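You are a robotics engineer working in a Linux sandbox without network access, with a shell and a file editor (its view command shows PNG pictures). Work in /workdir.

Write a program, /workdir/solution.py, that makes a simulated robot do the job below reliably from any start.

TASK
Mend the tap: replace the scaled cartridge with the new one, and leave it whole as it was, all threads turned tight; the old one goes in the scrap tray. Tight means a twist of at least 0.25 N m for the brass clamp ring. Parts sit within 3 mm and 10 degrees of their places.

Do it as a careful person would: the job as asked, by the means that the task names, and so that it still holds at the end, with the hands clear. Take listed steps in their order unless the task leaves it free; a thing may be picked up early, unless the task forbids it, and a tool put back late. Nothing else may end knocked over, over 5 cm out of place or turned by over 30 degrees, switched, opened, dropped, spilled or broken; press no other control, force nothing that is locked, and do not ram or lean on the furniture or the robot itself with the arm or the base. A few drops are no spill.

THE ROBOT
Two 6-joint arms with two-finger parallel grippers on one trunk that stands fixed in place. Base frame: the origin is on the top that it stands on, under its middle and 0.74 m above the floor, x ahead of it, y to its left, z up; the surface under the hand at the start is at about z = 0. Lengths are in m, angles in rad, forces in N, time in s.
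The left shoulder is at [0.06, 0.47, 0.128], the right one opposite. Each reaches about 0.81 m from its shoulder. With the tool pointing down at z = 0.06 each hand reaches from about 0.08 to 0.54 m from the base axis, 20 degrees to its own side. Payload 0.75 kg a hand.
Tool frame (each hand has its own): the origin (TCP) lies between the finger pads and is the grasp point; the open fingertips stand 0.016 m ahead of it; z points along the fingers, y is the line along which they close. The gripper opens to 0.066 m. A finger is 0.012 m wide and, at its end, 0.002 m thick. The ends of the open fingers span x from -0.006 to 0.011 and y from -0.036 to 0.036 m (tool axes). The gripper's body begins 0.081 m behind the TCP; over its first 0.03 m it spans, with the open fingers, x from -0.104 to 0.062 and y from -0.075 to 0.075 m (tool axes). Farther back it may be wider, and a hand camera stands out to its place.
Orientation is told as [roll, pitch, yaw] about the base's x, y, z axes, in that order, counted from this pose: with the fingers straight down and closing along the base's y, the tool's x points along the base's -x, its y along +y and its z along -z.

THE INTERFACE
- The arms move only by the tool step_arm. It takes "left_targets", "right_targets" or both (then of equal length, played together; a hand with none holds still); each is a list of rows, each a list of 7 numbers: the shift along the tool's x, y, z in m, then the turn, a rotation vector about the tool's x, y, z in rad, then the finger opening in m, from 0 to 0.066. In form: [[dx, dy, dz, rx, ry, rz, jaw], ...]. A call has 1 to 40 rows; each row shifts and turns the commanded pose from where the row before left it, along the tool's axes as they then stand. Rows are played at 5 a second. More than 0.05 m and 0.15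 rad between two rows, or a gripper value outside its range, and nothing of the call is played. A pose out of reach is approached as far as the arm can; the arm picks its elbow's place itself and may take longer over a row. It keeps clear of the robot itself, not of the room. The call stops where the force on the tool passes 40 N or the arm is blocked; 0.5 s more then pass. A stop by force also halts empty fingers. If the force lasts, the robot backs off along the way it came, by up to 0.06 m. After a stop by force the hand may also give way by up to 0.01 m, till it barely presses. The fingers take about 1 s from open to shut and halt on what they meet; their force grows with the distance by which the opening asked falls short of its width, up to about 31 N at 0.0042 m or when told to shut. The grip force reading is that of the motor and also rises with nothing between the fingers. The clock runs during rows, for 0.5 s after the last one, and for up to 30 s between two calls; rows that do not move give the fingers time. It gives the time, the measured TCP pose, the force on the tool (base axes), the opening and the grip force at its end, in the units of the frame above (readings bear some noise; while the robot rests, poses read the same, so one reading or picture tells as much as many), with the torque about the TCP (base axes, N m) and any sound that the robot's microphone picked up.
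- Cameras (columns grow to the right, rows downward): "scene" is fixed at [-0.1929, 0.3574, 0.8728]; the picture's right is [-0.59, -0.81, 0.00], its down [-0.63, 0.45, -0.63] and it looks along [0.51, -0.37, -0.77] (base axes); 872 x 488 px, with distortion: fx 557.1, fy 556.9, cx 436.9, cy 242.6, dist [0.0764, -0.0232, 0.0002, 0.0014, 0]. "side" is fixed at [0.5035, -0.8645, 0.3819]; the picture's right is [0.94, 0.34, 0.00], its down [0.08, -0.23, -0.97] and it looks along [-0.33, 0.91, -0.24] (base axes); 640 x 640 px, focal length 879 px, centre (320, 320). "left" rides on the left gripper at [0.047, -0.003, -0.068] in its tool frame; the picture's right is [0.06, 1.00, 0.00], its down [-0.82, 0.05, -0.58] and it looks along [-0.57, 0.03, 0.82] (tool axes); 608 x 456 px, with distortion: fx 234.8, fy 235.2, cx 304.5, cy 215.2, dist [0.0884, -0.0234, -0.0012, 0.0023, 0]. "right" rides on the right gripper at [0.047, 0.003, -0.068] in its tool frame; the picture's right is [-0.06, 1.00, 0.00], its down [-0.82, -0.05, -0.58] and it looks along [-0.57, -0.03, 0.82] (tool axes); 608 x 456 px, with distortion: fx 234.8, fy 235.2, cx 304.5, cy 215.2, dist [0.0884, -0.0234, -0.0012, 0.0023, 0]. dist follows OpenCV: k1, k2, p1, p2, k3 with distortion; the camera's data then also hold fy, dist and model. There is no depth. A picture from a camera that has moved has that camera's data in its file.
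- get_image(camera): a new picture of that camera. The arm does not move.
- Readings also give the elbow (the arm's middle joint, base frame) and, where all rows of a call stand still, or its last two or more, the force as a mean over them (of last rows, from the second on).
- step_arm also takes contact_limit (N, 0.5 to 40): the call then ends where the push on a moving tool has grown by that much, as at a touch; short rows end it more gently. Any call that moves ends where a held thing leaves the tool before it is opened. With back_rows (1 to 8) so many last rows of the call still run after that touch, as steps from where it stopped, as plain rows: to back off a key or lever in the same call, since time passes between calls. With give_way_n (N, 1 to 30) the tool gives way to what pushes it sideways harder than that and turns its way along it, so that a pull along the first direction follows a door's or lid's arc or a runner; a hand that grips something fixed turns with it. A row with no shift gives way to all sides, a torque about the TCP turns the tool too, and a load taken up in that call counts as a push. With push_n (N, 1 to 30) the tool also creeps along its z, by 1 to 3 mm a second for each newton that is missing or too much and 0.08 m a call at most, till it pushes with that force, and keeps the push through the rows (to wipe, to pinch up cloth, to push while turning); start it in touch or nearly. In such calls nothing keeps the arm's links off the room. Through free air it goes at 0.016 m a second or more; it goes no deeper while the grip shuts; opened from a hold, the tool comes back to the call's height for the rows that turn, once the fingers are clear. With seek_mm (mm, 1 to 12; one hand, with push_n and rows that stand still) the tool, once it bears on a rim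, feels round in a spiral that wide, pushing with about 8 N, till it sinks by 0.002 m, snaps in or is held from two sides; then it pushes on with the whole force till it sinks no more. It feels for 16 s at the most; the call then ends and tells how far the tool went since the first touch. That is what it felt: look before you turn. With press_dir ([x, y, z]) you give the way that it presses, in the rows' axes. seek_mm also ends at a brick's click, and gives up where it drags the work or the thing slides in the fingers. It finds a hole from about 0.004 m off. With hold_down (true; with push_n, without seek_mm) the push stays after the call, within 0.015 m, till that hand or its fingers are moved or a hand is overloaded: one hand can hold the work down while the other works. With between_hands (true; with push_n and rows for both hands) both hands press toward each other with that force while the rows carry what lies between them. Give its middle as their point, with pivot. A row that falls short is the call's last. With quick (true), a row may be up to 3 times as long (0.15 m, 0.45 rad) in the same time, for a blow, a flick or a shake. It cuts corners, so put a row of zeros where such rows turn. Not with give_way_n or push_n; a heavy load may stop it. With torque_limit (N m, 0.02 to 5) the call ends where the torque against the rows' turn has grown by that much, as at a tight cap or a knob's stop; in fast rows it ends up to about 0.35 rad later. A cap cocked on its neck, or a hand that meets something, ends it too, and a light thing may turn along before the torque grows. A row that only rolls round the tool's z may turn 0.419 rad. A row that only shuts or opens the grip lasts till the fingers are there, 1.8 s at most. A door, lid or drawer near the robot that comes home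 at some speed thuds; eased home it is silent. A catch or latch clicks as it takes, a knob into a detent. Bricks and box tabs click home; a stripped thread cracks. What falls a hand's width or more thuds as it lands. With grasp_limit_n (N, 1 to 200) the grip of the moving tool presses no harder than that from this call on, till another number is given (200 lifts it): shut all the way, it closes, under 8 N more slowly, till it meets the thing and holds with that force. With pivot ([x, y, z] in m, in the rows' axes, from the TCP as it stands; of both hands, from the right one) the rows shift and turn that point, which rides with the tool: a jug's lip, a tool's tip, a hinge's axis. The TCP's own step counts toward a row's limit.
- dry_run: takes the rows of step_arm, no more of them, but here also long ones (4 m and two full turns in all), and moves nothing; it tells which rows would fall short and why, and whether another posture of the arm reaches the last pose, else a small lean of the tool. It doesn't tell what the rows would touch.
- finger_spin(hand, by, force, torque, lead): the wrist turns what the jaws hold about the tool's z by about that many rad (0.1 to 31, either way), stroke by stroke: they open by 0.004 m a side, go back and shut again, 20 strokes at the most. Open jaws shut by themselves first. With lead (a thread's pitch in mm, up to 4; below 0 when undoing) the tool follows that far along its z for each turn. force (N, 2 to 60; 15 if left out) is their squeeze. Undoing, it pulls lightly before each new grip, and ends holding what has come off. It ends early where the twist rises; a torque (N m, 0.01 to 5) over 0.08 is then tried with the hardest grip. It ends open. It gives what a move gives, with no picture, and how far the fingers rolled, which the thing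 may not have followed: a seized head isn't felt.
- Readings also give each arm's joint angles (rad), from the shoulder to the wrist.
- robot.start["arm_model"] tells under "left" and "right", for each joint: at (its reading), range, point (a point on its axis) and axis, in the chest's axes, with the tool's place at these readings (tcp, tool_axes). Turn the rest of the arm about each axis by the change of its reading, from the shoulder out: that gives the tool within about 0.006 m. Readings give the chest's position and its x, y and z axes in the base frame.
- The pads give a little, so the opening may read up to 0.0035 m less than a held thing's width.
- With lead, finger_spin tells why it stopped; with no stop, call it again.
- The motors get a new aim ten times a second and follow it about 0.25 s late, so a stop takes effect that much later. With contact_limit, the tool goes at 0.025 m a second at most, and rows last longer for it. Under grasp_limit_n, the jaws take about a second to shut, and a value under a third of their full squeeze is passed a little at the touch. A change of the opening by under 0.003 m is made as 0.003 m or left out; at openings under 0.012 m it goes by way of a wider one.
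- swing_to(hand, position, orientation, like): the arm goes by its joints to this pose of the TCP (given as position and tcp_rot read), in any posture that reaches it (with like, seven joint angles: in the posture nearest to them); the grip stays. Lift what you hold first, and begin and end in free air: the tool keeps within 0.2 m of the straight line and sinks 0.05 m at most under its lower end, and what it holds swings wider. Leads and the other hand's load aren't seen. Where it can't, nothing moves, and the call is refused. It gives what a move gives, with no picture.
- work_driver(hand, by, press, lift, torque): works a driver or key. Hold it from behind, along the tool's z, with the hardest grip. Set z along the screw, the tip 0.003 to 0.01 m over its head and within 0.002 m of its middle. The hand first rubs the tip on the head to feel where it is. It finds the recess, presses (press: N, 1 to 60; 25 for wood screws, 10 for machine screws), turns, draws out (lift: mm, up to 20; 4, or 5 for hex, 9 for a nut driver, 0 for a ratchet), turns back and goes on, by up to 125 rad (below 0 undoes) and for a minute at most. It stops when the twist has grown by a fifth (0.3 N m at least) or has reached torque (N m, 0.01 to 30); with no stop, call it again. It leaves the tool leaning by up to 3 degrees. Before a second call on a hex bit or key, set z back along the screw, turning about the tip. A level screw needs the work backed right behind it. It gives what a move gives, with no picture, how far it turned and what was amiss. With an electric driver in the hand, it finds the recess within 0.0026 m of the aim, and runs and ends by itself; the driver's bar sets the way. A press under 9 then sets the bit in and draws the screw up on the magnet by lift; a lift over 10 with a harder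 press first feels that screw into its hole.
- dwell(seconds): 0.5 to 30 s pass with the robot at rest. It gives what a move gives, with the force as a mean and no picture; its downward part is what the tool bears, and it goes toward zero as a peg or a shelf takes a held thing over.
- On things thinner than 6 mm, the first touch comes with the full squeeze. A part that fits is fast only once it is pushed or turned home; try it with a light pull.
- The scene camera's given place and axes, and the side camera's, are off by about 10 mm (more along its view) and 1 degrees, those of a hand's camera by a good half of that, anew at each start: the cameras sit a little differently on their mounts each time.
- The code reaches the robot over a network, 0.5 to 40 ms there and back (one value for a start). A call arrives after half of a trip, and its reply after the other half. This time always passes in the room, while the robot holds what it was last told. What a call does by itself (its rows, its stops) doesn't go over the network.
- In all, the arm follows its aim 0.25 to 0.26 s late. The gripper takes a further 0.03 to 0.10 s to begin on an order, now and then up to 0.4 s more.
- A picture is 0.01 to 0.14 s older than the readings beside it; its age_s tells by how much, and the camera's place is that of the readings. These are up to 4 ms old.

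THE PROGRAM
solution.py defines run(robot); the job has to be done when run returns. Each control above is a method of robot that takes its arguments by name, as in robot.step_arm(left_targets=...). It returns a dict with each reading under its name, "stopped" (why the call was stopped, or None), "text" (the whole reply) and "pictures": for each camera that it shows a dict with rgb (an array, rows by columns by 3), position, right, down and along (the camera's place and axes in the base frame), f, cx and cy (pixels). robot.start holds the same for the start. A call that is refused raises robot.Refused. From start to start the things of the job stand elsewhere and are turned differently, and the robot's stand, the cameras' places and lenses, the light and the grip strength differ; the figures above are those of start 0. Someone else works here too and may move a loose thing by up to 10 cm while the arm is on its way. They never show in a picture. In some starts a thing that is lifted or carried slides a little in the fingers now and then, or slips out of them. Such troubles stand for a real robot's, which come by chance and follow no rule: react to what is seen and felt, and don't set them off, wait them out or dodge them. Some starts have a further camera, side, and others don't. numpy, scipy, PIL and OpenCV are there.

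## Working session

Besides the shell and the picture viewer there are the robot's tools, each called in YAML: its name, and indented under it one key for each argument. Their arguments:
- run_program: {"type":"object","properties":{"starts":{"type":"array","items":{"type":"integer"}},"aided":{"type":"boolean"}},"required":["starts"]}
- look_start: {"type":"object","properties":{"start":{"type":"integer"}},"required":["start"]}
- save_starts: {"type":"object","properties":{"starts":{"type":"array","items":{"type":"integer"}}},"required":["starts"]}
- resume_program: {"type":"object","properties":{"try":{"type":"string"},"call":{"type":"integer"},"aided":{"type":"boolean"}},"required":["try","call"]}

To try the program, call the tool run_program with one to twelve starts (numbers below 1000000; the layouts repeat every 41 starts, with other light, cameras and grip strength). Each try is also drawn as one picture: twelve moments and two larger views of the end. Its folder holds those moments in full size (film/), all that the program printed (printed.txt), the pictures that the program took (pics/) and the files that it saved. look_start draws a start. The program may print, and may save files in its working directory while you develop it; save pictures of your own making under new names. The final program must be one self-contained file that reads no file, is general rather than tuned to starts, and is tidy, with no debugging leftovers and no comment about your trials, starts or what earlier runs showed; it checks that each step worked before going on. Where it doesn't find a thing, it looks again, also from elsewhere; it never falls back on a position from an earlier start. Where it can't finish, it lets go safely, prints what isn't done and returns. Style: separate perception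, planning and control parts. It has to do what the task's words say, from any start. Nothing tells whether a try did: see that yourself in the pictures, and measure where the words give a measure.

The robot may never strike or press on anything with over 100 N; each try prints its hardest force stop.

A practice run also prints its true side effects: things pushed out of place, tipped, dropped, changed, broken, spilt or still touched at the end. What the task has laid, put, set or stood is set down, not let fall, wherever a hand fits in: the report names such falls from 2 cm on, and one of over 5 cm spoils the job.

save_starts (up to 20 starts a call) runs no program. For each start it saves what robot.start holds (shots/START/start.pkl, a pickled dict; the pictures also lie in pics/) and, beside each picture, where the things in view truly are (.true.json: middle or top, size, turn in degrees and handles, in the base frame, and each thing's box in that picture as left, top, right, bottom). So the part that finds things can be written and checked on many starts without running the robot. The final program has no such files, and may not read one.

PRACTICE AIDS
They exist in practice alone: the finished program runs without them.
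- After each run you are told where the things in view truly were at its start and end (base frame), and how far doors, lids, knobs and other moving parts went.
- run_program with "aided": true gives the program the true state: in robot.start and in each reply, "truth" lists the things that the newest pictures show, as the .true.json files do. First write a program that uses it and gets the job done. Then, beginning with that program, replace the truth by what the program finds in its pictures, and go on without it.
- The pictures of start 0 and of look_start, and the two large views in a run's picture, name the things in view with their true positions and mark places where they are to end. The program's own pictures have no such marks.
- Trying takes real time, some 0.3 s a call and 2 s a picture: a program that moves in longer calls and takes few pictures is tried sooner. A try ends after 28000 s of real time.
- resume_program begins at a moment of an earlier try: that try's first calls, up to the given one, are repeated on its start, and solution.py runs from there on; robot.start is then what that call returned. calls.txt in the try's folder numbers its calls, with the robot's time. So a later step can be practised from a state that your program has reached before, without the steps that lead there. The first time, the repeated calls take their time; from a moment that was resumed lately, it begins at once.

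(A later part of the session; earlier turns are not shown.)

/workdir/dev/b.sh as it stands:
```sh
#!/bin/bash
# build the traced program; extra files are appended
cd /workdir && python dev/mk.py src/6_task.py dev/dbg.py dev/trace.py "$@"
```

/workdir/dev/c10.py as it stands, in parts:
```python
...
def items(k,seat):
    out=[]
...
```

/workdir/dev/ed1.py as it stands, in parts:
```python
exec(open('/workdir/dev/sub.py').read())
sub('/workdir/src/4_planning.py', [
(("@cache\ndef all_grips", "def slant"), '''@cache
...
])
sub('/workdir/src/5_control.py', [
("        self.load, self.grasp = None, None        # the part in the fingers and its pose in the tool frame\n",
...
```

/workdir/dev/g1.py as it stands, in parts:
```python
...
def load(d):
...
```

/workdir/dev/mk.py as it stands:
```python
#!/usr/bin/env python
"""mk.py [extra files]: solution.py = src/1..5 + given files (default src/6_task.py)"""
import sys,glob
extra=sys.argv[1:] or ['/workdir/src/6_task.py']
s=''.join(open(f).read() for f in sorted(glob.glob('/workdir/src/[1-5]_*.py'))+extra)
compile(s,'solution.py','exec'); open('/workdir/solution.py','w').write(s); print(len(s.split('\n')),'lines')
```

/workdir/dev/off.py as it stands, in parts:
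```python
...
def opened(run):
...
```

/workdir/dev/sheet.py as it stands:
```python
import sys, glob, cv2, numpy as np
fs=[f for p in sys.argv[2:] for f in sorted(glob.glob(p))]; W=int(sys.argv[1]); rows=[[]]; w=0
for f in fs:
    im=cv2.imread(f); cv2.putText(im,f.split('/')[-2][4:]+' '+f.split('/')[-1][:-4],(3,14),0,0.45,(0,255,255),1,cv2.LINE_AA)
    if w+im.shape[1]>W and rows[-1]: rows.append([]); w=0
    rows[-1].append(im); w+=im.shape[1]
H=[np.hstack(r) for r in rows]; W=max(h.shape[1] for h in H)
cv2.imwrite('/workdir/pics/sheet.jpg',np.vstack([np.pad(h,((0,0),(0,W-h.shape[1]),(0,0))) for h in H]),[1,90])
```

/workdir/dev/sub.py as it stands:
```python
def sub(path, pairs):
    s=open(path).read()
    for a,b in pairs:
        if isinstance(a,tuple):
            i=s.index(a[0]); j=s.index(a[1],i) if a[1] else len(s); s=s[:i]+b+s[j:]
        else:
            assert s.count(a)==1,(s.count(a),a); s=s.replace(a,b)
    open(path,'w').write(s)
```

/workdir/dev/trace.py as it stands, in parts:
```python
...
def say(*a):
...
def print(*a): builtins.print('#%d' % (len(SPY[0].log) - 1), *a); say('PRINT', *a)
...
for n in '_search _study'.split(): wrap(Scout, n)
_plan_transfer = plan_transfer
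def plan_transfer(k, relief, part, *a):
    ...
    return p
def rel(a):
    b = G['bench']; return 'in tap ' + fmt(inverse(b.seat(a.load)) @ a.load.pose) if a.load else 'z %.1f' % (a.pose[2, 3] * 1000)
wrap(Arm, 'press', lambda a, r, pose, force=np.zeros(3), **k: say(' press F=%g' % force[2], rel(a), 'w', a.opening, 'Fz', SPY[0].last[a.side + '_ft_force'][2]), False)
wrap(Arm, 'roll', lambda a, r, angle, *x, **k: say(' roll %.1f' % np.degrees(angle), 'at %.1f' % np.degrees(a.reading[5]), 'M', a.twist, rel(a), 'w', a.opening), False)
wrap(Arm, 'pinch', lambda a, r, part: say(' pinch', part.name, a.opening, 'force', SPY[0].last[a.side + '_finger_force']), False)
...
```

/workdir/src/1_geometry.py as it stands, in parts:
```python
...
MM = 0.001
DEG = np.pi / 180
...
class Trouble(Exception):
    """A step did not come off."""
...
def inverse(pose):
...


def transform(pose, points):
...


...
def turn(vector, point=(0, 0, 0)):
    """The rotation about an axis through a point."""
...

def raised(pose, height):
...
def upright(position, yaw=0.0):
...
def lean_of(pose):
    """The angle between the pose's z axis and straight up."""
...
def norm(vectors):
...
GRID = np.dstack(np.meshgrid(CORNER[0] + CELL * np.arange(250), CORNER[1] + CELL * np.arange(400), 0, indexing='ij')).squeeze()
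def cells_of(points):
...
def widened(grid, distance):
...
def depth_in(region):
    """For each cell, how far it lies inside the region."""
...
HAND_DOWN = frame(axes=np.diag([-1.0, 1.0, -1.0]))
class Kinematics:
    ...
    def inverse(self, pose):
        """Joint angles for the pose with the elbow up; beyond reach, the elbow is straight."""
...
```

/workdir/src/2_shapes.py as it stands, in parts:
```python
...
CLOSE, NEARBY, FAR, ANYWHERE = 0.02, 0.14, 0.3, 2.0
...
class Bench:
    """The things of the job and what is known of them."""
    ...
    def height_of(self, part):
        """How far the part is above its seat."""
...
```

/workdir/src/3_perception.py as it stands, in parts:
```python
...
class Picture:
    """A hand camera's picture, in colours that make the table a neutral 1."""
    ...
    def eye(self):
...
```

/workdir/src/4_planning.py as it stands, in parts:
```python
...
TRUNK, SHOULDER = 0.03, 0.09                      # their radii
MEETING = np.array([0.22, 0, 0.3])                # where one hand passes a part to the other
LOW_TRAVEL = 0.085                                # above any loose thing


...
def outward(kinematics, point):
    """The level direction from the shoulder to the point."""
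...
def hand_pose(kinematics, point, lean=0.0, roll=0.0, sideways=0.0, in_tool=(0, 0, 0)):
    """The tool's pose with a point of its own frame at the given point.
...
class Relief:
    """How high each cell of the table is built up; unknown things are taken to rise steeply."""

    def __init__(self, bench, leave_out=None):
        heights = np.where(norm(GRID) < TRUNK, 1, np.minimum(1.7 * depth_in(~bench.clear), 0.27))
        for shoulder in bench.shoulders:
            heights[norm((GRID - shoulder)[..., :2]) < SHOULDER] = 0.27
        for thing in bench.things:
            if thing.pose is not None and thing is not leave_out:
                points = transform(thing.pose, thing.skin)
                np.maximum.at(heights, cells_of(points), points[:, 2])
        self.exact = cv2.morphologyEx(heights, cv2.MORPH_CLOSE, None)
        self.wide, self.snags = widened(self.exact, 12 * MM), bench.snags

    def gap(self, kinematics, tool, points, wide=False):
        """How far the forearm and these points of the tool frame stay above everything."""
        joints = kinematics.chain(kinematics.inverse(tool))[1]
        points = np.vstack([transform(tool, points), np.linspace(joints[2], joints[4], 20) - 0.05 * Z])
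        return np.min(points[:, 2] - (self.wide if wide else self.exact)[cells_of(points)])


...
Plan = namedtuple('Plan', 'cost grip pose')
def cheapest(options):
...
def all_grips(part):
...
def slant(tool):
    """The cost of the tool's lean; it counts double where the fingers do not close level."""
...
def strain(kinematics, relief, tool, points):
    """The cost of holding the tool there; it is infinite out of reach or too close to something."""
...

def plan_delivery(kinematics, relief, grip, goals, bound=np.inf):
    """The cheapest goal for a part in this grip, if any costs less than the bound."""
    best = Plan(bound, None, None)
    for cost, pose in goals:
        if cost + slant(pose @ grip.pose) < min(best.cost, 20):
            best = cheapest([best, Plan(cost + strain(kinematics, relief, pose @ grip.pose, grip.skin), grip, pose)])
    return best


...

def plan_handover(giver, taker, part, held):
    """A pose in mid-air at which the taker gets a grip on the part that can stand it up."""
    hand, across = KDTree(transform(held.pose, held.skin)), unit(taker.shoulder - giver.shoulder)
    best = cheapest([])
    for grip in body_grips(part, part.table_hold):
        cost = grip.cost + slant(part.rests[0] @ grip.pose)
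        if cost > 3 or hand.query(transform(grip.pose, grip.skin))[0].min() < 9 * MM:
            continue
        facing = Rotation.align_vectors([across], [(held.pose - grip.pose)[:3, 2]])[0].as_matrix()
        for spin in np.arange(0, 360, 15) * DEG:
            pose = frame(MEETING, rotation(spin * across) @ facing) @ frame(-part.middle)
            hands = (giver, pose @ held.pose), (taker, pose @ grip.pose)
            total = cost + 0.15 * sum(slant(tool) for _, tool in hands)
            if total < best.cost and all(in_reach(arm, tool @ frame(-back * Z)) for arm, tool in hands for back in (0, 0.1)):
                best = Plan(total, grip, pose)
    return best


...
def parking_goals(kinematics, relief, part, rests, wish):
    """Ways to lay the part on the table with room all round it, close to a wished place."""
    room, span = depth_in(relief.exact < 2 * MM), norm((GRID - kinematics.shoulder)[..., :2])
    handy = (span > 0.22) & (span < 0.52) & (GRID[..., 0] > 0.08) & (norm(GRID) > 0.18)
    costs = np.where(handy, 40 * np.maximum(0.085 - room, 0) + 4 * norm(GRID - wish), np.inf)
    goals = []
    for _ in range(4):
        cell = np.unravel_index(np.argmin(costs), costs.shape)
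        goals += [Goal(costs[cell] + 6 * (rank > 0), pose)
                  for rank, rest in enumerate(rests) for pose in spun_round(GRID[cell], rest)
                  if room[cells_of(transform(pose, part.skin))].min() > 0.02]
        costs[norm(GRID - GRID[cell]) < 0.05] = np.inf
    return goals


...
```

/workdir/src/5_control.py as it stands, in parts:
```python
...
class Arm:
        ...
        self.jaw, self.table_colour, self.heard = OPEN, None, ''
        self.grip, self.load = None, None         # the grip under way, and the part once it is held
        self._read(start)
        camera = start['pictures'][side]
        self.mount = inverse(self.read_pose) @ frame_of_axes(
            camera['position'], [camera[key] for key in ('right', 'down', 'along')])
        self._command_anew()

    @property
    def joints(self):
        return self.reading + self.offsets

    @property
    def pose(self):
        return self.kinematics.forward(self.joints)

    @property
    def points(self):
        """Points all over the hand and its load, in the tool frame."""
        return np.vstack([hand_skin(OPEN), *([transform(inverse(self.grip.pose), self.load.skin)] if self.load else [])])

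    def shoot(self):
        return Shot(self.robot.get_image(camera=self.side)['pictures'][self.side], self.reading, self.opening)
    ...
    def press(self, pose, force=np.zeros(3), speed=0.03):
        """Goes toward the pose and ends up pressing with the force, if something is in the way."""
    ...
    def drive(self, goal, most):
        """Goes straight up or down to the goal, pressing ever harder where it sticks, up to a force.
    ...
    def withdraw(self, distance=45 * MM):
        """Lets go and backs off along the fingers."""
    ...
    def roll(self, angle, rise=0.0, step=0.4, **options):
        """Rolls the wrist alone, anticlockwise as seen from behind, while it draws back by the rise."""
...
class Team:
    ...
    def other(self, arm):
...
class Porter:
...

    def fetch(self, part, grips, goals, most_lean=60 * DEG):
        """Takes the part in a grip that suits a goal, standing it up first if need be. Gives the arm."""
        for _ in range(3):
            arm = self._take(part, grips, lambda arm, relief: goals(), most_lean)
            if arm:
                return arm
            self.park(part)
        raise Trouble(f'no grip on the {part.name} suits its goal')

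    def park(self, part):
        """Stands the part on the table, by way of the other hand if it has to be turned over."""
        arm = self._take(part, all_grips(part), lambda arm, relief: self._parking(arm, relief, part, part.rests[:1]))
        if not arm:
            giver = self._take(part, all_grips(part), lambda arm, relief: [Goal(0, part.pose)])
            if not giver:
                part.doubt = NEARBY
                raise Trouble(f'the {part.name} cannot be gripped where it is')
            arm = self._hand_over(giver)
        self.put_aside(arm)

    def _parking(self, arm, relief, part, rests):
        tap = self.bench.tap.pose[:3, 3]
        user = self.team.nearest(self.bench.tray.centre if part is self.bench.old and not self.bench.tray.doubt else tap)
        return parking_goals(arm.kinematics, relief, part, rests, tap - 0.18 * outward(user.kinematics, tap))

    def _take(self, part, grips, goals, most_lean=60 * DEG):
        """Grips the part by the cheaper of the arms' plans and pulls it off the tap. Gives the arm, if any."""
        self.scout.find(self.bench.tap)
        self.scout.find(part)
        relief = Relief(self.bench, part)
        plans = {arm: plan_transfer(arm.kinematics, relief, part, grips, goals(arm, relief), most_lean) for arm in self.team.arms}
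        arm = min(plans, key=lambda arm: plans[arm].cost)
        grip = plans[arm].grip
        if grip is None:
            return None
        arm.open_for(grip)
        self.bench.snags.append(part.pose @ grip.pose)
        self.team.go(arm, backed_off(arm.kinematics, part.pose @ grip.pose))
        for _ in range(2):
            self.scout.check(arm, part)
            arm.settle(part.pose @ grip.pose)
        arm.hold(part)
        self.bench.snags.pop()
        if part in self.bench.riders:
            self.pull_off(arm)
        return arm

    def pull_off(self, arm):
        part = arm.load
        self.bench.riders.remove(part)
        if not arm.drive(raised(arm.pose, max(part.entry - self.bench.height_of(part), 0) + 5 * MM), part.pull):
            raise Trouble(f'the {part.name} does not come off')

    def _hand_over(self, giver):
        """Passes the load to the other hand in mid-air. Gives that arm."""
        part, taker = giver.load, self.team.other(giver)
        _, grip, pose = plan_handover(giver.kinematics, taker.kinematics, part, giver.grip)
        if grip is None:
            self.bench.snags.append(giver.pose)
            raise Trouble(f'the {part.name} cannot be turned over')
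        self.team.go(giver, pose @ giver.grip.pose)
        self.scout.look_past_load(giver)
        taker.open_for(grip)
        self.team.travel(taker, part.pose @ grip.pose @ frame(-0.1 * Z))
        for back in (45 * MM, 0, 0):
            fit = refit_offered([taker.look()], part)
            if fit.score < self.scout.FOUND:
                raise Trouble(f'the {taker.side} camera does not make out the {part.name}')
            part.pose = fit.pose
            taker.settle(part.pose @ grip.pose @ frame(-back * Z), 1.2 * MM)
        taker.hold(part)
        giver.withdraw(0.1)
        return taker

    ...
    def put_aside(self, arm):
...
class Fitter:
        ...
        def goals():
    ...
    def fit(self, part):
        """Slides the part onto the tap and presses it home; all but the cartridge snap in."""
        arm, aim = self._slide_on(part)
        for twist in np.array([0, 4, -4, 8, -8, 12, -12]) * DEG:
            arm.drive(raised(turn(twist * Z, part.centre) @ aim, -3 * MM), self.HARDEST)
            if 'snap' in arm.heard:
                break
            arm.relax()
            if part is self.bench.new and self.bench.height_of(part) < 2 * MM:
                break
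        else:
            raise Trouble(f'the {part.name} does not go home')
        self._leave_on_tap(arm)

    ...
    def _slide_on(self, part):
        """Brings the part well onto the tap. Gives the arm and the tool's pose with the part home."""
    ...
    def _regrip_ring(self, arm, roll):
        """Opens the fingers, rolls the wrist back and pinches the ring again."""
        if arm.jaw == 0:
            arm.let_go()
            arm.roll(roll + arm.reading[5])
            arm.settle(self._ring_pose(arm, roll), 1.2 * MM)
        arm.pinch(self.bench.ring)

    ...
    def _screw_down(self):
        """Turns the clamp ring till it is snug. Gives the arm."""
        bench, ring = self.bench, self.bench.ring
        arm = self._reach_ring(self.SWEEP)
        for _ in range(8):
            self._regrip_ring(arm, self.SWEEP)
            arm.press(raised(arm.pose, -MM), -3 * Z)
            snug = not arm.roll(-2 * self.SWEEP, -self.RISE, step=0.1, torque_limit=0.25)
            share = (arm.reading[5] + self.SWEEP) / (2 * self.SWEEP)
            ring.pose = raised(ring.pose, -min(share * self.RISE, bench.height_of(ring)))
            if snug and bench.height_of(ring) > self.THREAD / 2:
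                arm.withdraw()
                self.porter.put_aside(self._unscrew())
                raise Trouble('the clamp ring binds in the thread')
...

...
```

```bash
cd /workdir && sed -n 35,62p runs/024_start0/dev.txt | cut -c1-200; python dev/sheet.py 1080 runs/024_start0/102_locate*.jpg runs/024_start0/114_locate*.jpg runs/024_start0/1[3-6]*_study*.jpg; python - <<'EOF'
import pickle
L=pickle.load(open('/workdir/runs/024_start16/log.pkl','rb'))
print([t for t in L[0][2]['truth'] if 'leaflet' in t['name']])
for i in range(335,352):
    n,a,r=L[i]
    if 'left_position' in r: print(i,n,r['left_position'],r['left_tcp_rot'],r['left_elbow'])
EOF
```

```text
#121     locate lever 0.27 moved [-48.1  22.3   0.2] yaw -145.9 tilt 82.4 lean 86.1 yaw -154.8 | true@121 [0.13, 0.165, 0.017] d=[ 3 45 -4] yaw 24.0 tilt 157 5.1s
#121   _study lever t=255
#132     rummage lever 0.28 moved [ -6.  -40.8   0.3] yaw -0.6 tilt 90.3 lean 173.8 yaw -49.9 | true@132 [0.13, 0.165, 0.017] d=[-4  4 -5] yaw 24.0 tilt 157 6.2s
#132     locate lever 0.28 moved [ -6.  -40.8   0.3] yaw -0.6 tilt 90.3 lean 173.8 yaw -49.9 | true@132 [0.13, 0.165, 0.017] d=[-4  4 -5] yaw 24.0 tilt 157 6.2s
#132     study lever 0.31 moved [ -6.5 -43.1   0.6] yaw 1.1 tilt 99.7 lean 171.4 yaw 105.6 | true@132 [0.13, 0.165, 0.017] d=[-4  2 -6] yaw 24.0 tilt 157 0.4s
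#132  take_off dome t=282
#132   park dome t=282
#132     plan dome L 1.40 w 58 lean 0 roll 3 -> lean 0 at [0.16  0.272 0.   ] 0.2s
#132     plan dome R 3.21 w 58 lean 20 roll -3 -> lean 19 at [ 0.376 -0.064  0.   ] 0.2s
#135     refit_tap tap 0.66 moved [ 0.2  0.8 -0.9] yaw 0.8 tilt 0.1 lean 0.0 yaw -74.0 | true@135 [0.226, 0.101, 0.055] d=[-2  1  0] yaw -74.0 tilt 0 0.1s
#137     refit_tap tap 0.59 moved [0.1 0.2 0.4] yaw 0.2 tilt 0.1 lean 0.1 yaw -73.8 | true@137 [0.226, 0.101, 0.055] d=[-2  2  0] yaw -74.0 tilt 0 0.2s
#140     pinch dome 0.0546 force 30.4
#141     HEARD pop
#141     press F=0 in tap [[-0.4  0.1  4.2] mm, lean [0.3 0.1], yaw 0.0] w 0.0546 Fz -7.3
#142     press F=0 in tap [[-0.6 -0.1  6.2] mm, lean [0.4 0.1], yaw 0.0] w 0.0546 Fz -8.2
#143     press F=0 in tap [[-0.2 -0.   8.5] mm, lean [0.4 0.1], yaw 0.0] w 0.0546 Fz -7.5
#144     press F=0 in tap [[ 0.4  0.1 10.8] mm, lean [0.4 0.1], yaw 0.0] w 0.0546 Fz -7.4
#145     press F=0 in tap [[-0.1  0.2 13.4] mm, lean [0.2 0. ], yaw 0.0] w 0.0546 Fz -0.9
#146     press F=0 in tap [[-0.2  0.5 16.2] mm, lean [ 0.2 -0.1], yaw 0.0] w 0.0546 Fz -8.0
#147     press F=0 in tap [[-0.1  0.1 18.6] mm, lean [ 0.1 -0.1], yaw 0.0] w 0.0546 Fz -6.2
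#148     press F=0 in tap [[ 0.4  0.2 20.7] mm, lean [ 0.1 -0.1], yaw 0.0] w 0.0546 Fz -8.2
#149     press F=0 in tap [[ 0.2  0.3 22.1] mm, lean [ 0.1 -0.1], yaw 0.0] w 0.0546 Fz -7.8
#150     press F=0 in tap [[ 0.5  0.7 24.7] mm, lean [ 0.  -0.1], yaw 0.0] w 0.0546 Fz -7.1
#151     press F=0 in tap [[ 0.6  0.6 26.8] mm, lean [ 0.1 -0.1], yaw 0.1] w 0.0546 Fz -7.8
#152     press F=0 in tap [[ 0.2  0.5 28.1] mm, lean [ 0.1 -0.1], yaw 0.1] w 0.0546 Fz -7.1
#153     press F=0 in tap [[ 0.1  0.5 28.6] mm, lean [ 0.1 -0.1], yaw 0.1] w 0.0546 Fz -7.8
#154     press F=4 in tap [[ 1.2  0.9 34. ] mm, lean [-0.3 -0.1], yaw 0.0] w 0.0546 Fz -6.8
#154    put_aside left t=313
[{'name': 'tap leaflet', 'centre': [0.51, 0.016, 0.133], 'size': [0.42, 0.193, 0.265], 'yaw': -84.0, 'tilt': 0, 'foot_top_z': [0.0, 0.265]}]
335 step_arm [0.494, 0.3205, 0.2568] [0.012, -0.009, -2.248] [0.2169, 0.4169, 0.3851]
336 step_arm [0.5038, 0.3182, 0.2577] [0.011, 0.002, -2.874] [0.2299, 0.413, 0.3761]
337 step_arm [0.504, 0.3196, 0.0868] [0.01, 0.008, -2.873] [0.2299, 0.413, 0.3761]
339 step_arm [0.5047, 0.319, 0.102] [0.007, 0.003, -2.875] [0.2282, 0.4131, 0.3771]
340 step_arm [0.5167, 0.3102, 0.1093] [-0.002, -0.014, -0.958] [0.238, 0.4091, 0.3688]
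341 step_arm [0.5182, 0.3129, 0.0872] [0.005, -0.016, -0.946] [0.242, 0.408, 0.3659]
343 step_arm [0.5168, 0.3146, 0.1015] [-0.002, -0.005, -0.946] [0.2391, 0.409, 0.3679]
344 step_arm [0.5185, 0.3286, 0.1048] [-0.005, 0.009, 0.97] [0.2388, 0.416, 0.3699]
345 step_arm [0.52, 0.3288, 0.088] [-0.016, 0.002, 0.969] [0.2411, 0.415, 0.3679]
347 step_arm [0.5198, 0.3289, 0.1054] [-0.012, 0.002, 0.969] [0.2381, 0.416, 0.3711]
348 step_arm [0.5132, 0.3197, 0.1071] [-0.004, -0.001, -0.964] [0.2349, 0.412, 0.3721]
349 step_arm [0.5168, 0.3197, 0.0715] [0.009, -0.019, -0.96] [0.243, 0.4101, 0.3658]
351 step_arm [0.515, 0.3201, 0.0224] [0.011, -0.014, -0.97] [0.2562, 0.4051, 0.3538]
```

View /workdir/pics/sheet.jpg

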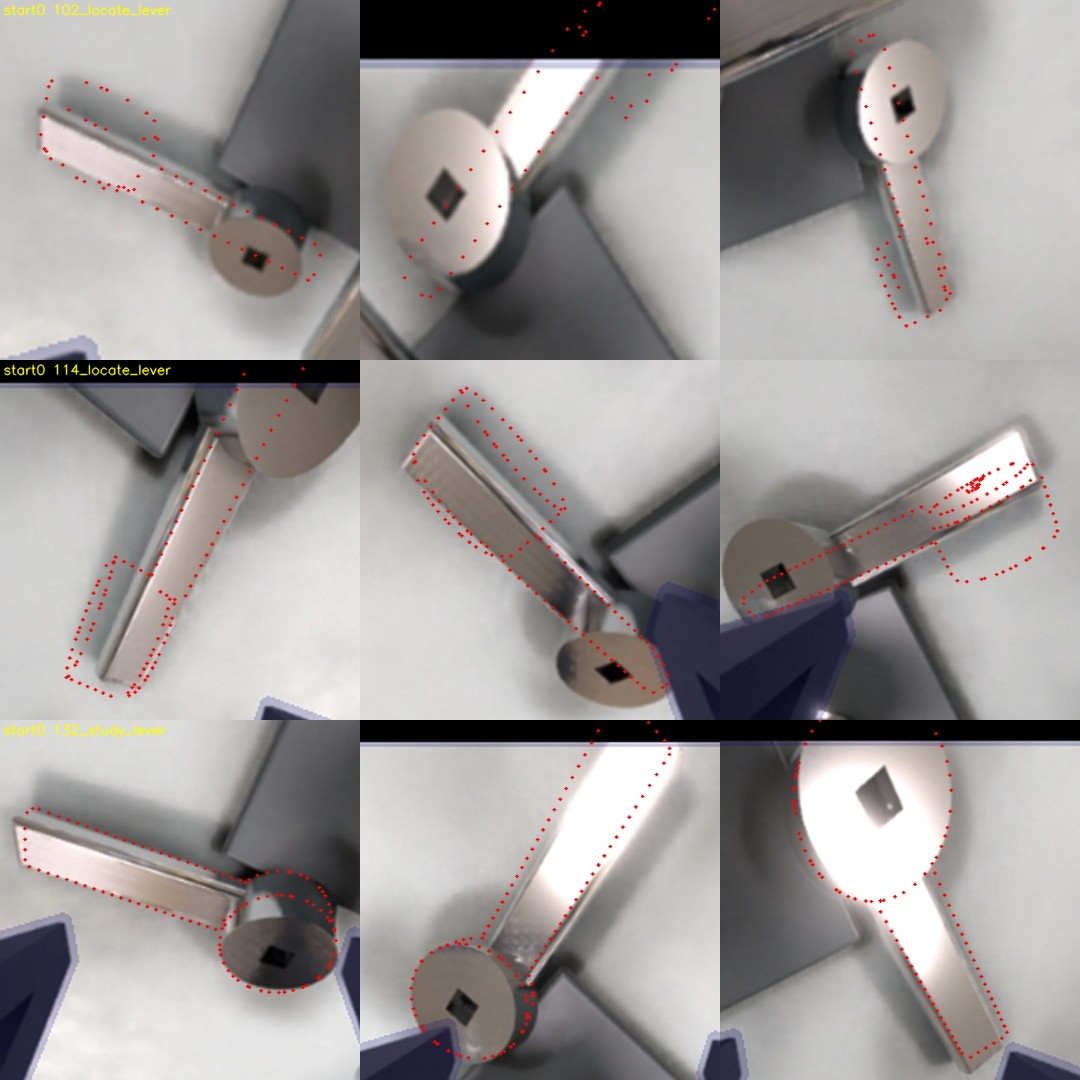

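```bash
cd /workdir && python - <<'EOF'
exec(open('/workdir/dev/sub.py').read())
sub('/workdir/src/4_planning.py', [
(('''    """How high each cell of the table is built up; unknown things are taken to rise steeply."""''', "        for shoulder in bench.shoulders:"),
'''    """How high each cell of the table is built up. Unknown things are taken to be tall, and to lean back."""

    def __init__(self, bench, leave_out=None):
        front = np.maximum.accumulate(np.where(bench.clear, GRID[..., 0], -1), axis=0)
        heights = np.where(bench.clear, 0, widened(np.minimum(1.7 * (GRID[..., 0] - front), TALL), 12 * MM))
        heights[norm(GRID) < TRUNK] = 1
'''),
("SHOULDER] = 0.27", "SHOULDER] = TALL"),
("LOW_TRAVEL = 0.085                                # above any loose thing\n", "LOW_TRAVEL = 0.085                                # above any loose part\nTALL = 0.28\n"),
(("def plan_delivery(", "def plan_handover("), '''def plan_delivery(kinematics, relief, grip, goals, most_lean=np.pi, bound=np.inf):
    """The cheapest goal for a part in this grip, if any costs less than the bound."""
    best = Plan(bound, None, None)
    for cost, pose in goals:
        if lean_of(pose @ grip.pose @ HAND_DOWN) <= most_lean and cost + slant(pose @ grip.pose) < min(best.cost, 20):
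            best = cheapest([best, Plan(cost + strain(kinematics, relief, pose @ grip.pose, grip.skin), grip, pose)])
    return best


def plan_pick(kinematics, relief, part, grips, sequel):
    """The cheapest grip on the part where it lies. The sequel gives the cost of what follows, up to a bound."""
    best = cheapest([])
    for grip in sorted(grips, key=lambda grip: grip.cost + slant(part.pose @ grip.pose)):
        if grip.cost + slant(part.pose @ grip.pose) >= min(best.cost, 7):
            break
        cost = grip.cost + strain(kinematics, relief, part.pose @ grip.pose, grip.skin)
        if cost < best.cost:
            best = cheapest([best, Plan(cost + sequel(grip, best.cost - cost) + 1e-9, grip, part.pose)])
    return best


'''),
(("    room, span = depth_in(relief.exact < 2 * MM)", "    goals = []"), '''    room, headroom = depth_in(relief.exact < 2 * MM), depth_in(relief.exact < LOW_TRAVEL)
    span = norm((GRID - kinematics.shoulder)[..., :2])
    handy = (span > 0.2) & (span < 0.5) & (GRID[..., 0] > 0.08) & (norm(GRID) > 0.16)
    costs = np.where(handy, 50 * np.maximum(0.065 - room, 0) + 30 * np.maximum(0.12 - headroom, 0)
                     + 5 * norm(GRID - wish), np.inf)
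'''),
])
sub('/workdir/src/5_control.py', [
('''    @property
    def points(self):''', '''    @property
    def rolled(self):
        """How far the wrist is rolled from its middle, anticlockwise as seen from behind."""
        return -np.sign(self.kinematics.axes[5] @ self.kinematics.tool[:3, 2]) * self.joints[5]

    @property
    def points(self):'''),
("arm.roll(roll + arm.reading[5])", "arm.roll(roll - arm.rolled)"),
("share = (arm.reading[5] + self.SWEEP) / (2 * self.SWEEP)", "share = (self.SWEEP - arm.rolled) / (2 * self.SWEEP)"),
(("    def fetch(self, part, grips, goals", "    def _parking("), '''    def fetch(self, part, grips, goals, most_lean=60 * DEG):
        """Takes the part in a grip that suits a goal, standing it up first if need be. Gives the arm."""
        for _ in range(3):
            arm = self._take(part, grips, lambda arm, relief: self._delivering(arm, relief, goals(), most_lean))
            if arm:
                return arm
            self.park(part)
        raise Trouble(f'no grip on the {part.name} suits its goal')

    def park(self, part):
        """Stands the part on the table, by way of the other hand if it has to be turned over."""
        def standing_up(arm, relief):
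            return self._delivering(arm, relief, self._parking(arm, relief, part, part.rests[:1]), 50 * DEG)

        def handing_over(arm, _):
            giver, taker = arm.kinematics, self.team.other(arm).kinematics
            return lambda grip, _: 0 if plan_handover(giver, taker, part, grip).grip else np.inf

        arm = self._take(part, all_grips(part), standing_up)
        if not arm:
            giver = self._take(part, all_grips(part), handing_over)
            if not giver:
                part.doubt = NEARBY
                raise Trouble(f'the {part.name} cannot be gripped where it is')
            arm = self._hand_over(giver)
        self.put_aside(arm)

    @staticmethod
    def _delivering(arm, relief, goals, most_lean):
        return lambda grip, bound: plan_delivery(arm.kinematics, relief, grip, goals, most_lean, bound).cost

'''),
("    def _take(self, part, grips, goals, most_lean=60 * DEG):", "    def _take(self, part, grips, sequel):"),
("plan_transfer(arm.kinematics, relief, part, grips, goals(arm, relief), most_lean)", "plan_pick(arm.kinematics, relief, part, grips, sequel(arm, relief))"),
(("    def pull_off(self, arm):", "    def _hand_over("), '''    def pull_off(self, arm):
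        """Pulls the load clear of the tap. If it sticks, it is left as it was."""
        part, tool, pose = arm.load, arm.pose, arm.load.pose
        if not arm.drive(raised(tool, max(part.entry - self.bench.height_of(part), 0) + 5 * MM), part.pull):
            arm.press(tool)
            arm.withdraw()
            part.pose = pose
            raise Trouble(f'the {part.name} does not come off')
        self.bench.riders.remove(part)

'''),
('''            self.bench.snags.append(giver.pose)
''', ''),
("arm.drive(raised(turn(twist * Z, part.centre) @ aim, -3 * MM), self.HARDEST)", "arm.drive(raised(turn(twist * Z, part.centre) @ aim, -3 * MM), self.HARDEST if snaps else part.drag)"),
("""        arm, aim = self._slide_on(part)
        for twist""", """        (arm, aim), snaps = self._slide_on(part), part is not self.bench.new
        for twist"""),
("if part is self.bench.new and self.bench.height_of(part) < 2 * MM:", "if not snaps and self.bench.height_of(part) < 2 * MM:"),
])
sub('/workdir/dev/trace.py', [
(("_plan_transfer = plan_transfer", "def rel(a):"), '''_plan_pick = plan_pick
def plan_pick(k, relief, part, *a):
    t0 = time.process_time(); p = _plan_pick(k, relief, part, *a); L = lambda T: np.degrees(lean_of(T @ p.grip.pose @ HAND_DOWN))
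    say(' plan', part.name, 'LR'[int(k.shoulder[1] < 0)], 'none' if p.grip is None else '%.2f w %.0f lean %d roll %d; standing lean %d' % (p.cost, p.grip.width * 1000, L(part.pose), np.degrees(k.inverse(part.pose @ p.grip.pose)[5]), L(np.eye(4))), '%.1fs' % (time.process_time() - t0))
    return p
'''),
("np.degrees(a.reading[5])", "np.degrees(a.rolled)"),
])
EOF
grep -n "fall()" src/*.py; python - <<'EOF'
exec(open('/workdir/dev/off.py').read())
L,arms,shots=opened('024_start3')
for s,a in arms.items():
    k=a.kinematics; a.reading=k.inverse(hand_pose(k,np.array([.25,0,.12]),roll=1.0)); print(s,a.rolled)
EOF
```

```text
src/5_control.py:102:                    part.fall()
left 0.9991171047049625
right 1.0006122038332412
```

```bash
cd /workdir && python - <<'EOF'
exec(open('/workdir/dev/sub.py').read())
sub('/workdir/src/4_planning.py', [
('''most_lean=np.pi, bound=np.inf):
    """The cheapest goal for a part in this grip, if any costs less than the bound."""
    best = Plan(bound, None, None)
''', '''most_lean=np.pi, bound=np.inf):
    """The cheapest goal for a part in this grip; those that cannot beat the bound are passed over."""
    best = cheapest([])
'''),
("< min(best.cost, 20):", "< min(best.cost, bound, 20):"),
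(" + 1e-9, grip, part.pose)", ", grip, part.pose)"),
])
sub('/workdir/src/5_control.py', [
('''        part, tool, pose = arm.load, arm.pose, arm.load.pose
''', '''        part, tool, pose = arm.load, arm.pose, arm.load.pose
        self.bench.riders.remove(part)
'''),
('''            part.pose = pose
            raise Trouble(f'the {part.name} does not come off')
        self.bench.riders.remove(part)
''', '''            part.pose = pose
            self.bench.riders.append(part)
            raise Trouble(f'the {part.name} does not come off')
'''),
])
EOF
cat > dev/j1.py <<'EOF'
"""relief and parking spots from recorded cases: j1.py RUN..."""
exec(open('/workdir/dev/off.py').read())
exec(open('/workdir/dev/cases.py').read())
ims=[]
for run in sys.argv[1:]:
    L,arms,_=opened(run); C=pickle.load(open(f'/workdir/runs/{run}/cases.pkl','rb')); c=next(c for c in C if c['kind']=='refit_tap'); B=bench_of(c); B.shoulders=[a.kinematics.shoulder for a in arms.values()]
    tap=B.tap.pose[:3,3]; k=min((a.kinematics for a in arms.values()),key=lambda k:norm(k.shoulder-tap))
    for part in (B.lever,B.dome,B.ring):
        R=Relief(B,part); goals=parking_goals(k,R,part,part.rests[:1],tap-0.18*outward(k,tap))
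        p=plan_pick(k,R,part,all_grips(part),lambda g,b:plan_delivery(k,R,g,goals,50*DEG,b).cost); part.pose=plan_delivery(k,R,p.grip,goals).pose; B.riders.remove(part); print(run,part.name,part.pose[:2,3].round(3),round(p.cost,2))
    R=Relief(B); im=cv2.cvtColor(np.uint8(255-np.clip(R.exact/.28,0,1)*160-70*(R.exact>0.002)),cv2.COLOR_GRAY2BGR)
    t=c['truth']['tap leaflet']; P=transform(upright(np.array(t['centre'])*[1,1,0],t['yaw']*DEG),np.array([[a*t['size'][0]/2,b*t['size'][1]/2,0] for a,b in((1,1),(1,-1),(-1,-1),(-1,1))]))
    cv2.polylines(im,[np.column_stack(cells_of(P)[::-1])],True,(0,0,255),1)
    ims.append(cv2.resize(im[::-1,::-1][20:230,30:370],None,fx=1.6,fy=1.6))
cv2.imwrite('/workdir/pics/t.png',np.vstack([np.hstack(ims[i:i+2]) for i in range(0,len(ims),2)]))
EOF
cat > dev/cases.py <<'EOF'
def unpack(bits,shape): return np.unpackbits(bits)[:shape[0]*shape[1]].reshape(shape)
_B=[]
def bench_of(c):
    if not _B: _B.append(Bench())
    B=_B[0]; by={t.name:t for t in B.things}
    for n,p in c['poses'].items(): by[n].pose=p; by[n].doubt=0
    B.riders=[by[n] for n in c['riders']]; B.clear=unpack(c['clear'],GRID.shape[:2])>0; B.by=by
    return B
def pictures_of(c,L):
    out=[]
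    for o in c['pictures']:
        p=Picture(L[o['call']][2]['pictures'][o['side']],o['pose'],o['colour']); p.free=unpack(o['free'],p.free.shape); out.append(p)
    return out
EOF
python dev/j1.py 024_start0 024_start3 024_start16 024_start26
```

```text
024_start0 lever [0.165 0.262] 0.44
024_start0 dome [0.08  0.248] 1.52
024_start0 clamp ring [0.32 0.26] 1.6
024_start3 lever [0.174 0.205] 0.59
024_start3 dome [0.26  0.196] 1.04
024_start3 clamp ring [0.092 0.248] 1.05
024_start16 lever [0.116 0.17 ] 0.97
024_start16 dome [0.288 0.416] 1.68
024_start16 clamp ring [0.184 0.2  ] 1.62
024_start26 lever [0.141 0.238] 0.36
024_start26 dome [0.292 0.2  ] 1.38
024_start26 clamp ring [0.344 0.12 ] 1.85
```

View /workdir/pics/t.png

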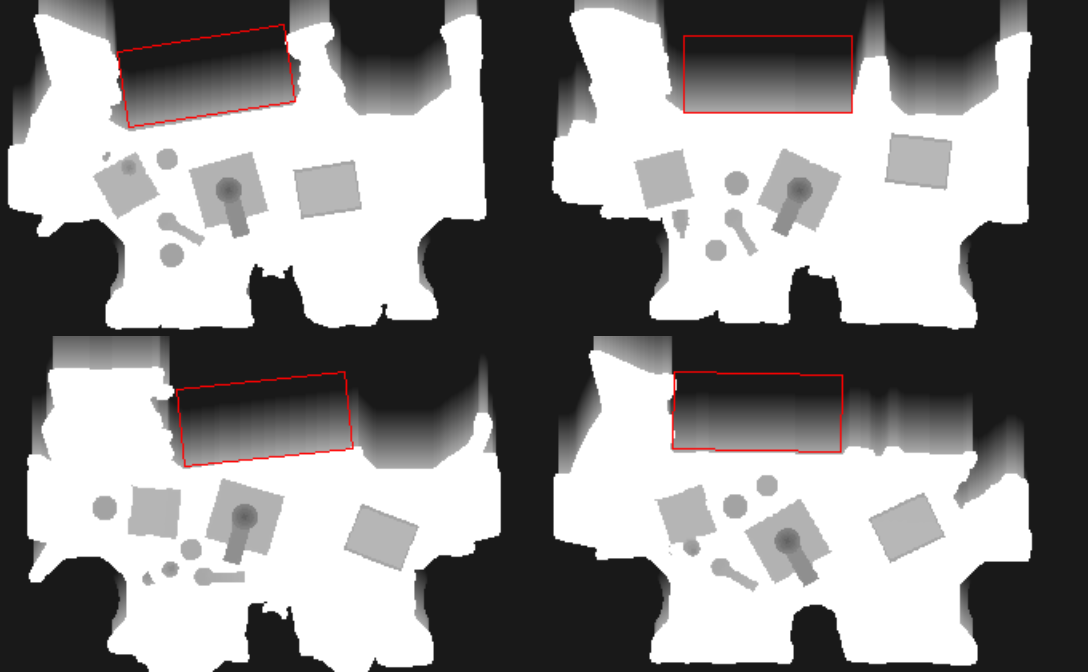

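```bash
cd /workdir && dev/b.sh
```

```text
2035 lines
```

run_program:
  starts: [0,16,26,12]
  aided: true

```text
start 0: the program ran to its end; ended at 726 s after 442 calls; force stops 0; side effects: none; picture: runs/025_start0/film.png
truly, at the start (base frame, m): spare basin tap middle [0.226, 0.099, 0.055], turned -75.0 degrees; new cartridge middle [0.302, 0.354, 0.042], turned -153.0 degrees; chrome dome middle [0.245, 0.105, 0.117], turned -75.0 degrees; chrome lever middle [0.207, 0.094, 0.15], turned -75.0 degrees; scrap top [0.244, -0.141, 0.004], turned -81.0 degrees; cartridge board middle [0.257, 0.362, 0.004], turned -61.0 degrees; tap leaflet middle [0.527, 0.162, 0.133], turned -81.0 degrees; blue shorts middle [0.539, -0.299, 0.033], its own corners (two of the hem, then the upper outer ends) [[0.493, -0.289, 0.001], [0.502, -0.419, 0.001], [0.607, -0.417, 0.006], [0.632, -0.269, 0.002]], the middle of its top edge [0.559, -0.375, 0.001], 18% lying open
truly, at the end (base frame, m): spare basin tap middle [0.226, 0.1, 0.055], turned -74.0 degrees; new cartridge middle [0.246, 0.104, 0.118], turned -74.0 degrees; chrome dome middle [0.246, 0.106, 0.117], turned -74.0 degrees; chrome lever middle [0.208, 0.095, 0.15], turned -75.0 degrees; scaled cartridge middle [0.246, -0.143, 0.038], turned -67.0 degrees; scrap top [0.244, -0.141, 0.004], turned -81.0 degrees; cartridge board middle [0.257, 0.362, 0.004], turned -61.0 degrees; scrap tray middle [0.244, -0.141, 0.018], turned -81.0 degrees; blue shorts middle [0.539, -0.299, 0.033], its own corners (two of the hem, then the upper outer ends) [[0.493, -0.289, 0.001], [0.502, -0.419, 0.001], [0.607, -0.417, 0.006], [0.632, -0.269, 0.002]], the middle of its top edge [0.559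, -0.375, 0.001], 18% lying open; tap leaflet middle [0.527, 0.162, 0.133], turned -81.0 degrees
#213 Trouble: the scaled cartridge slipped out of the fingers.
#442 The tap is mended.

start 16: the program ran to its end; ended at 1213 s after 703 calls; force stops 6, the hardest at 40 N; side effects: none; picture: runs/025_start16/film.png
truly, at the start (base frame, m): spare basin tap middle [0.244, 0.068, 0.055], turned -107.0 degrees; new cartridge middle [0.133, 0.253, 0.034], turned -165.0 degrees; chrome dome middle [0.263, 0.062, 0.117], turned -107.0 degrees; chrome lever middle [0.225, 0.074, 0.15], turned -107.0 degrees; scrap top [0.211, -0.281, 0.004], turned -112.0 degrees; cartridge board middle [0.279, 0.288, 0.004], turned -96.0 degrees; tap leaflet middle [0.51, 0.016, 0.133], turned -84.0 degrees; scrap tray middle [0.211, -0.281, 0.018], turned -112.0 degrees; blue shorts middle [0.489, -0.349, 0.033], its own corners (two of the hem, then the upper outer ends) [[0.443, -0.339, 0.001], [0.452, -0.469, 0.001], [0.557, -0.467, 0.006], [0.582, -0.319, 0.002]], the middle of its top edge [0.509, -0.425, 0.001], 18% lying open
truly, at the end (base frame, m): spare basin tap middle [0.248, 0.071, 0.055], turned -104.0 degrees; new cartridge middle [0.267, 0.065, 0.118], turned -104.0 degrees; chrome dome middle [0.268, 0.066, 0.117], turned -104.0 degrees; chrome lever middle [0.23, 0.076, 0.15], turned -104.0 degrees; scaled cartridge middle [0.207, -0.28, 0.038], turned -179.0 degrees; scrap top [0.211, -0.281, 0.004], turned -112.0 degrees; cartridge board middle [0.279, 0.288, 0.004], turned -96.0 degrees; scrap tray middle [0.211, -0.281, 0.018], turned -112.0 degrees; blue shorts middle [0.489, -0.349, 0.033], its own corners (two of the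 hem, then the upper outer ends) [[0.443, -0.339, 0.001], [0.452, -0.469, 0.001], [0.557, -0.467, 0.006], [0.582, -0.319, 0.002]], the middle of its top edge [0.509, -0.425, 0.001], 18% lying open
truly, parts that move: iron heat dial turns from 0 (shut) to 270 (open) degrees: 0 at the start, 0 to 0 on the way, 0 at the end
#220 Trouble: the scaled cartridge slipped out of the fingers.
#312 Trouble: the scaled cartridge is not to be found.
#618 Trouble: the left arm was stopped on its way.
#703 The tap is mended.

start 26: the program ran to its end; ended at 665 s after 429 calls; force stops 2, the hardest at 40 N; side effects: none; picture: runs/025_start26/film.png
truly, at the start (base frame, m): spare basin tap middle [0.19, 0.059, 0.055], turned -59.0 degrees; new cartridge middle [0.188, 0.309, 0.037], turned -178.0 degrees; chrome dome middle [0.208, 0.069, 0.117], turned -59.0 degrees; chrome lever middle [0.174, 0.049, 0.15], turned -59.0 degrees; scrap top [0.247, -0.23, 0.004], turned -63.0 degrees; cartridge board middle [0.271, 0.324, 0.004], turned -73.0 degrees; tap leaflet middle [0.529, 0.143, 0.133], turned -91.0 degrees; scrap tray middle [0.247, -0.23, 0.018], turned -63.0 degrees; blue shorts middle [0.539, -0.299, 0.033], its own corners (two of the hem, then the upper outer ends) [[0.493, -0.289, 0.001], [0.502, -0.419, 0.001], [0.607, -0.417, 0.006], [0.632, -0.269, 0.002]], the middle of its top edge [0.559, -0.375, 0.001], 18% lying open
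truly, at the end (base frame, m): spare basin tap middle [0.191, 0.06, 0.055], turned -59.0 degrees; new cartridge middle [0.208, 0.068, 0.118], turned -59.0 degrees; chrome dome middle [0.208, 0.07, 0.117], turned -59.0 degrees; chrome lever middle [0.174, 0.05, 0.15], turned -58.0 degrees; scaled cartridge middle [0.246, -0.229, 0.038], turned -151.0 degrees; scrap top [0.247, -0.23, 0.004], turned -63.0 degrees; cartridge board middle [0.271, 0.324, 0.004], turned -73.0 degrees; scrap tray middle [0.247, -0.23, 0.018], turned -63.0 degrees; blue shorts middle [0.539, -0.299, 0.033], its own corners (two of the hem, then the upper outer ends) [[0.493, -0.289, 0.001], [0.502, -0.419, 0.001], [0.607, -0.417, 0.006], [0.632, -0.269, 0.002]], the middle of its top edge [0.559, -0.375, 0.001], 18% lying open
#429 The tap is mended.

start 12: the program ran to its end; ended at 816 s after 541 calls; force stops 0; side effects: none; picture: runs/025_start12/film.png
truly, at the start (base frame, m): spare basin tap middle [0.296, 0.001, 0.055], turned -68.0 degrees; new cartridge middle [0.159, 0.338, 0.018], turned 81.0 degrees; chrome dome middle [0.314, 0.008, 0.117], turned -68.0 degrees; chrome lever middle [0.278, -0.006, 0.15], turned -68.0 degrees; scrap top [0.289, -0.354, 0.004], turned -114.0 degrees; cartridge board middle [0.268, 0.265, 0.004], turned -95.0 degrees; tap leaflet middle [0.548, -0.057, 0.133], turned -86.0 degrees; scrap tray middle [0.289, -0.354, 0.018], turned -114.0 degrees
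truly, at the end (base frame, m): spare basin tap middle [0.295, 0.006, 0.055], turned -67.0 degrees; new cartridge middle [0.314, 0.012, 0.118], turned -68.0 degrees; chrome dome middle [0.314, 0.014, 0.117], turned -68.0 degrees; chrome lever middle [0.277, -0.002, 0.15], turned -67.0 degrees; scaled cartridge middle [0.288, -0.353, 0.038], turned -119.0 degrees; scrap top [0.289, -0.354, 0.004], turned -114.0 degrees; scrap tray middle [0.289, -0.354, 0.018], turned -114.0 degrees; cartridge board middle [0.268, 0.265, 0.004], turned -95.0 degrees; iron heat dial middle [0.145, 0.784, 0.218], turned to 0.0 degrees (shut 0.0, open 270.0); blue shorts middle [0.539, -0.399, 0.033], its own corners (two of the hem, then the upper outer ends) [[0.493, -0.389, 0.001], [0.502, -0.519, 0.001], [0.607, -0.517, 0.006], [0.632, -0.369, 0.002]], the middle of its top edge [0.559, -0.475, 0.001], 18% lying open; iron middle [0.14, 0.77, 0.215], turned 70.0 degrees
truly, parts that move: iron heat dial turns from 0 (shut) to 270 (open) degrees: 0 at the start, 0 to 0 on the way, 0 at the end
#541 The tap is mended.
```

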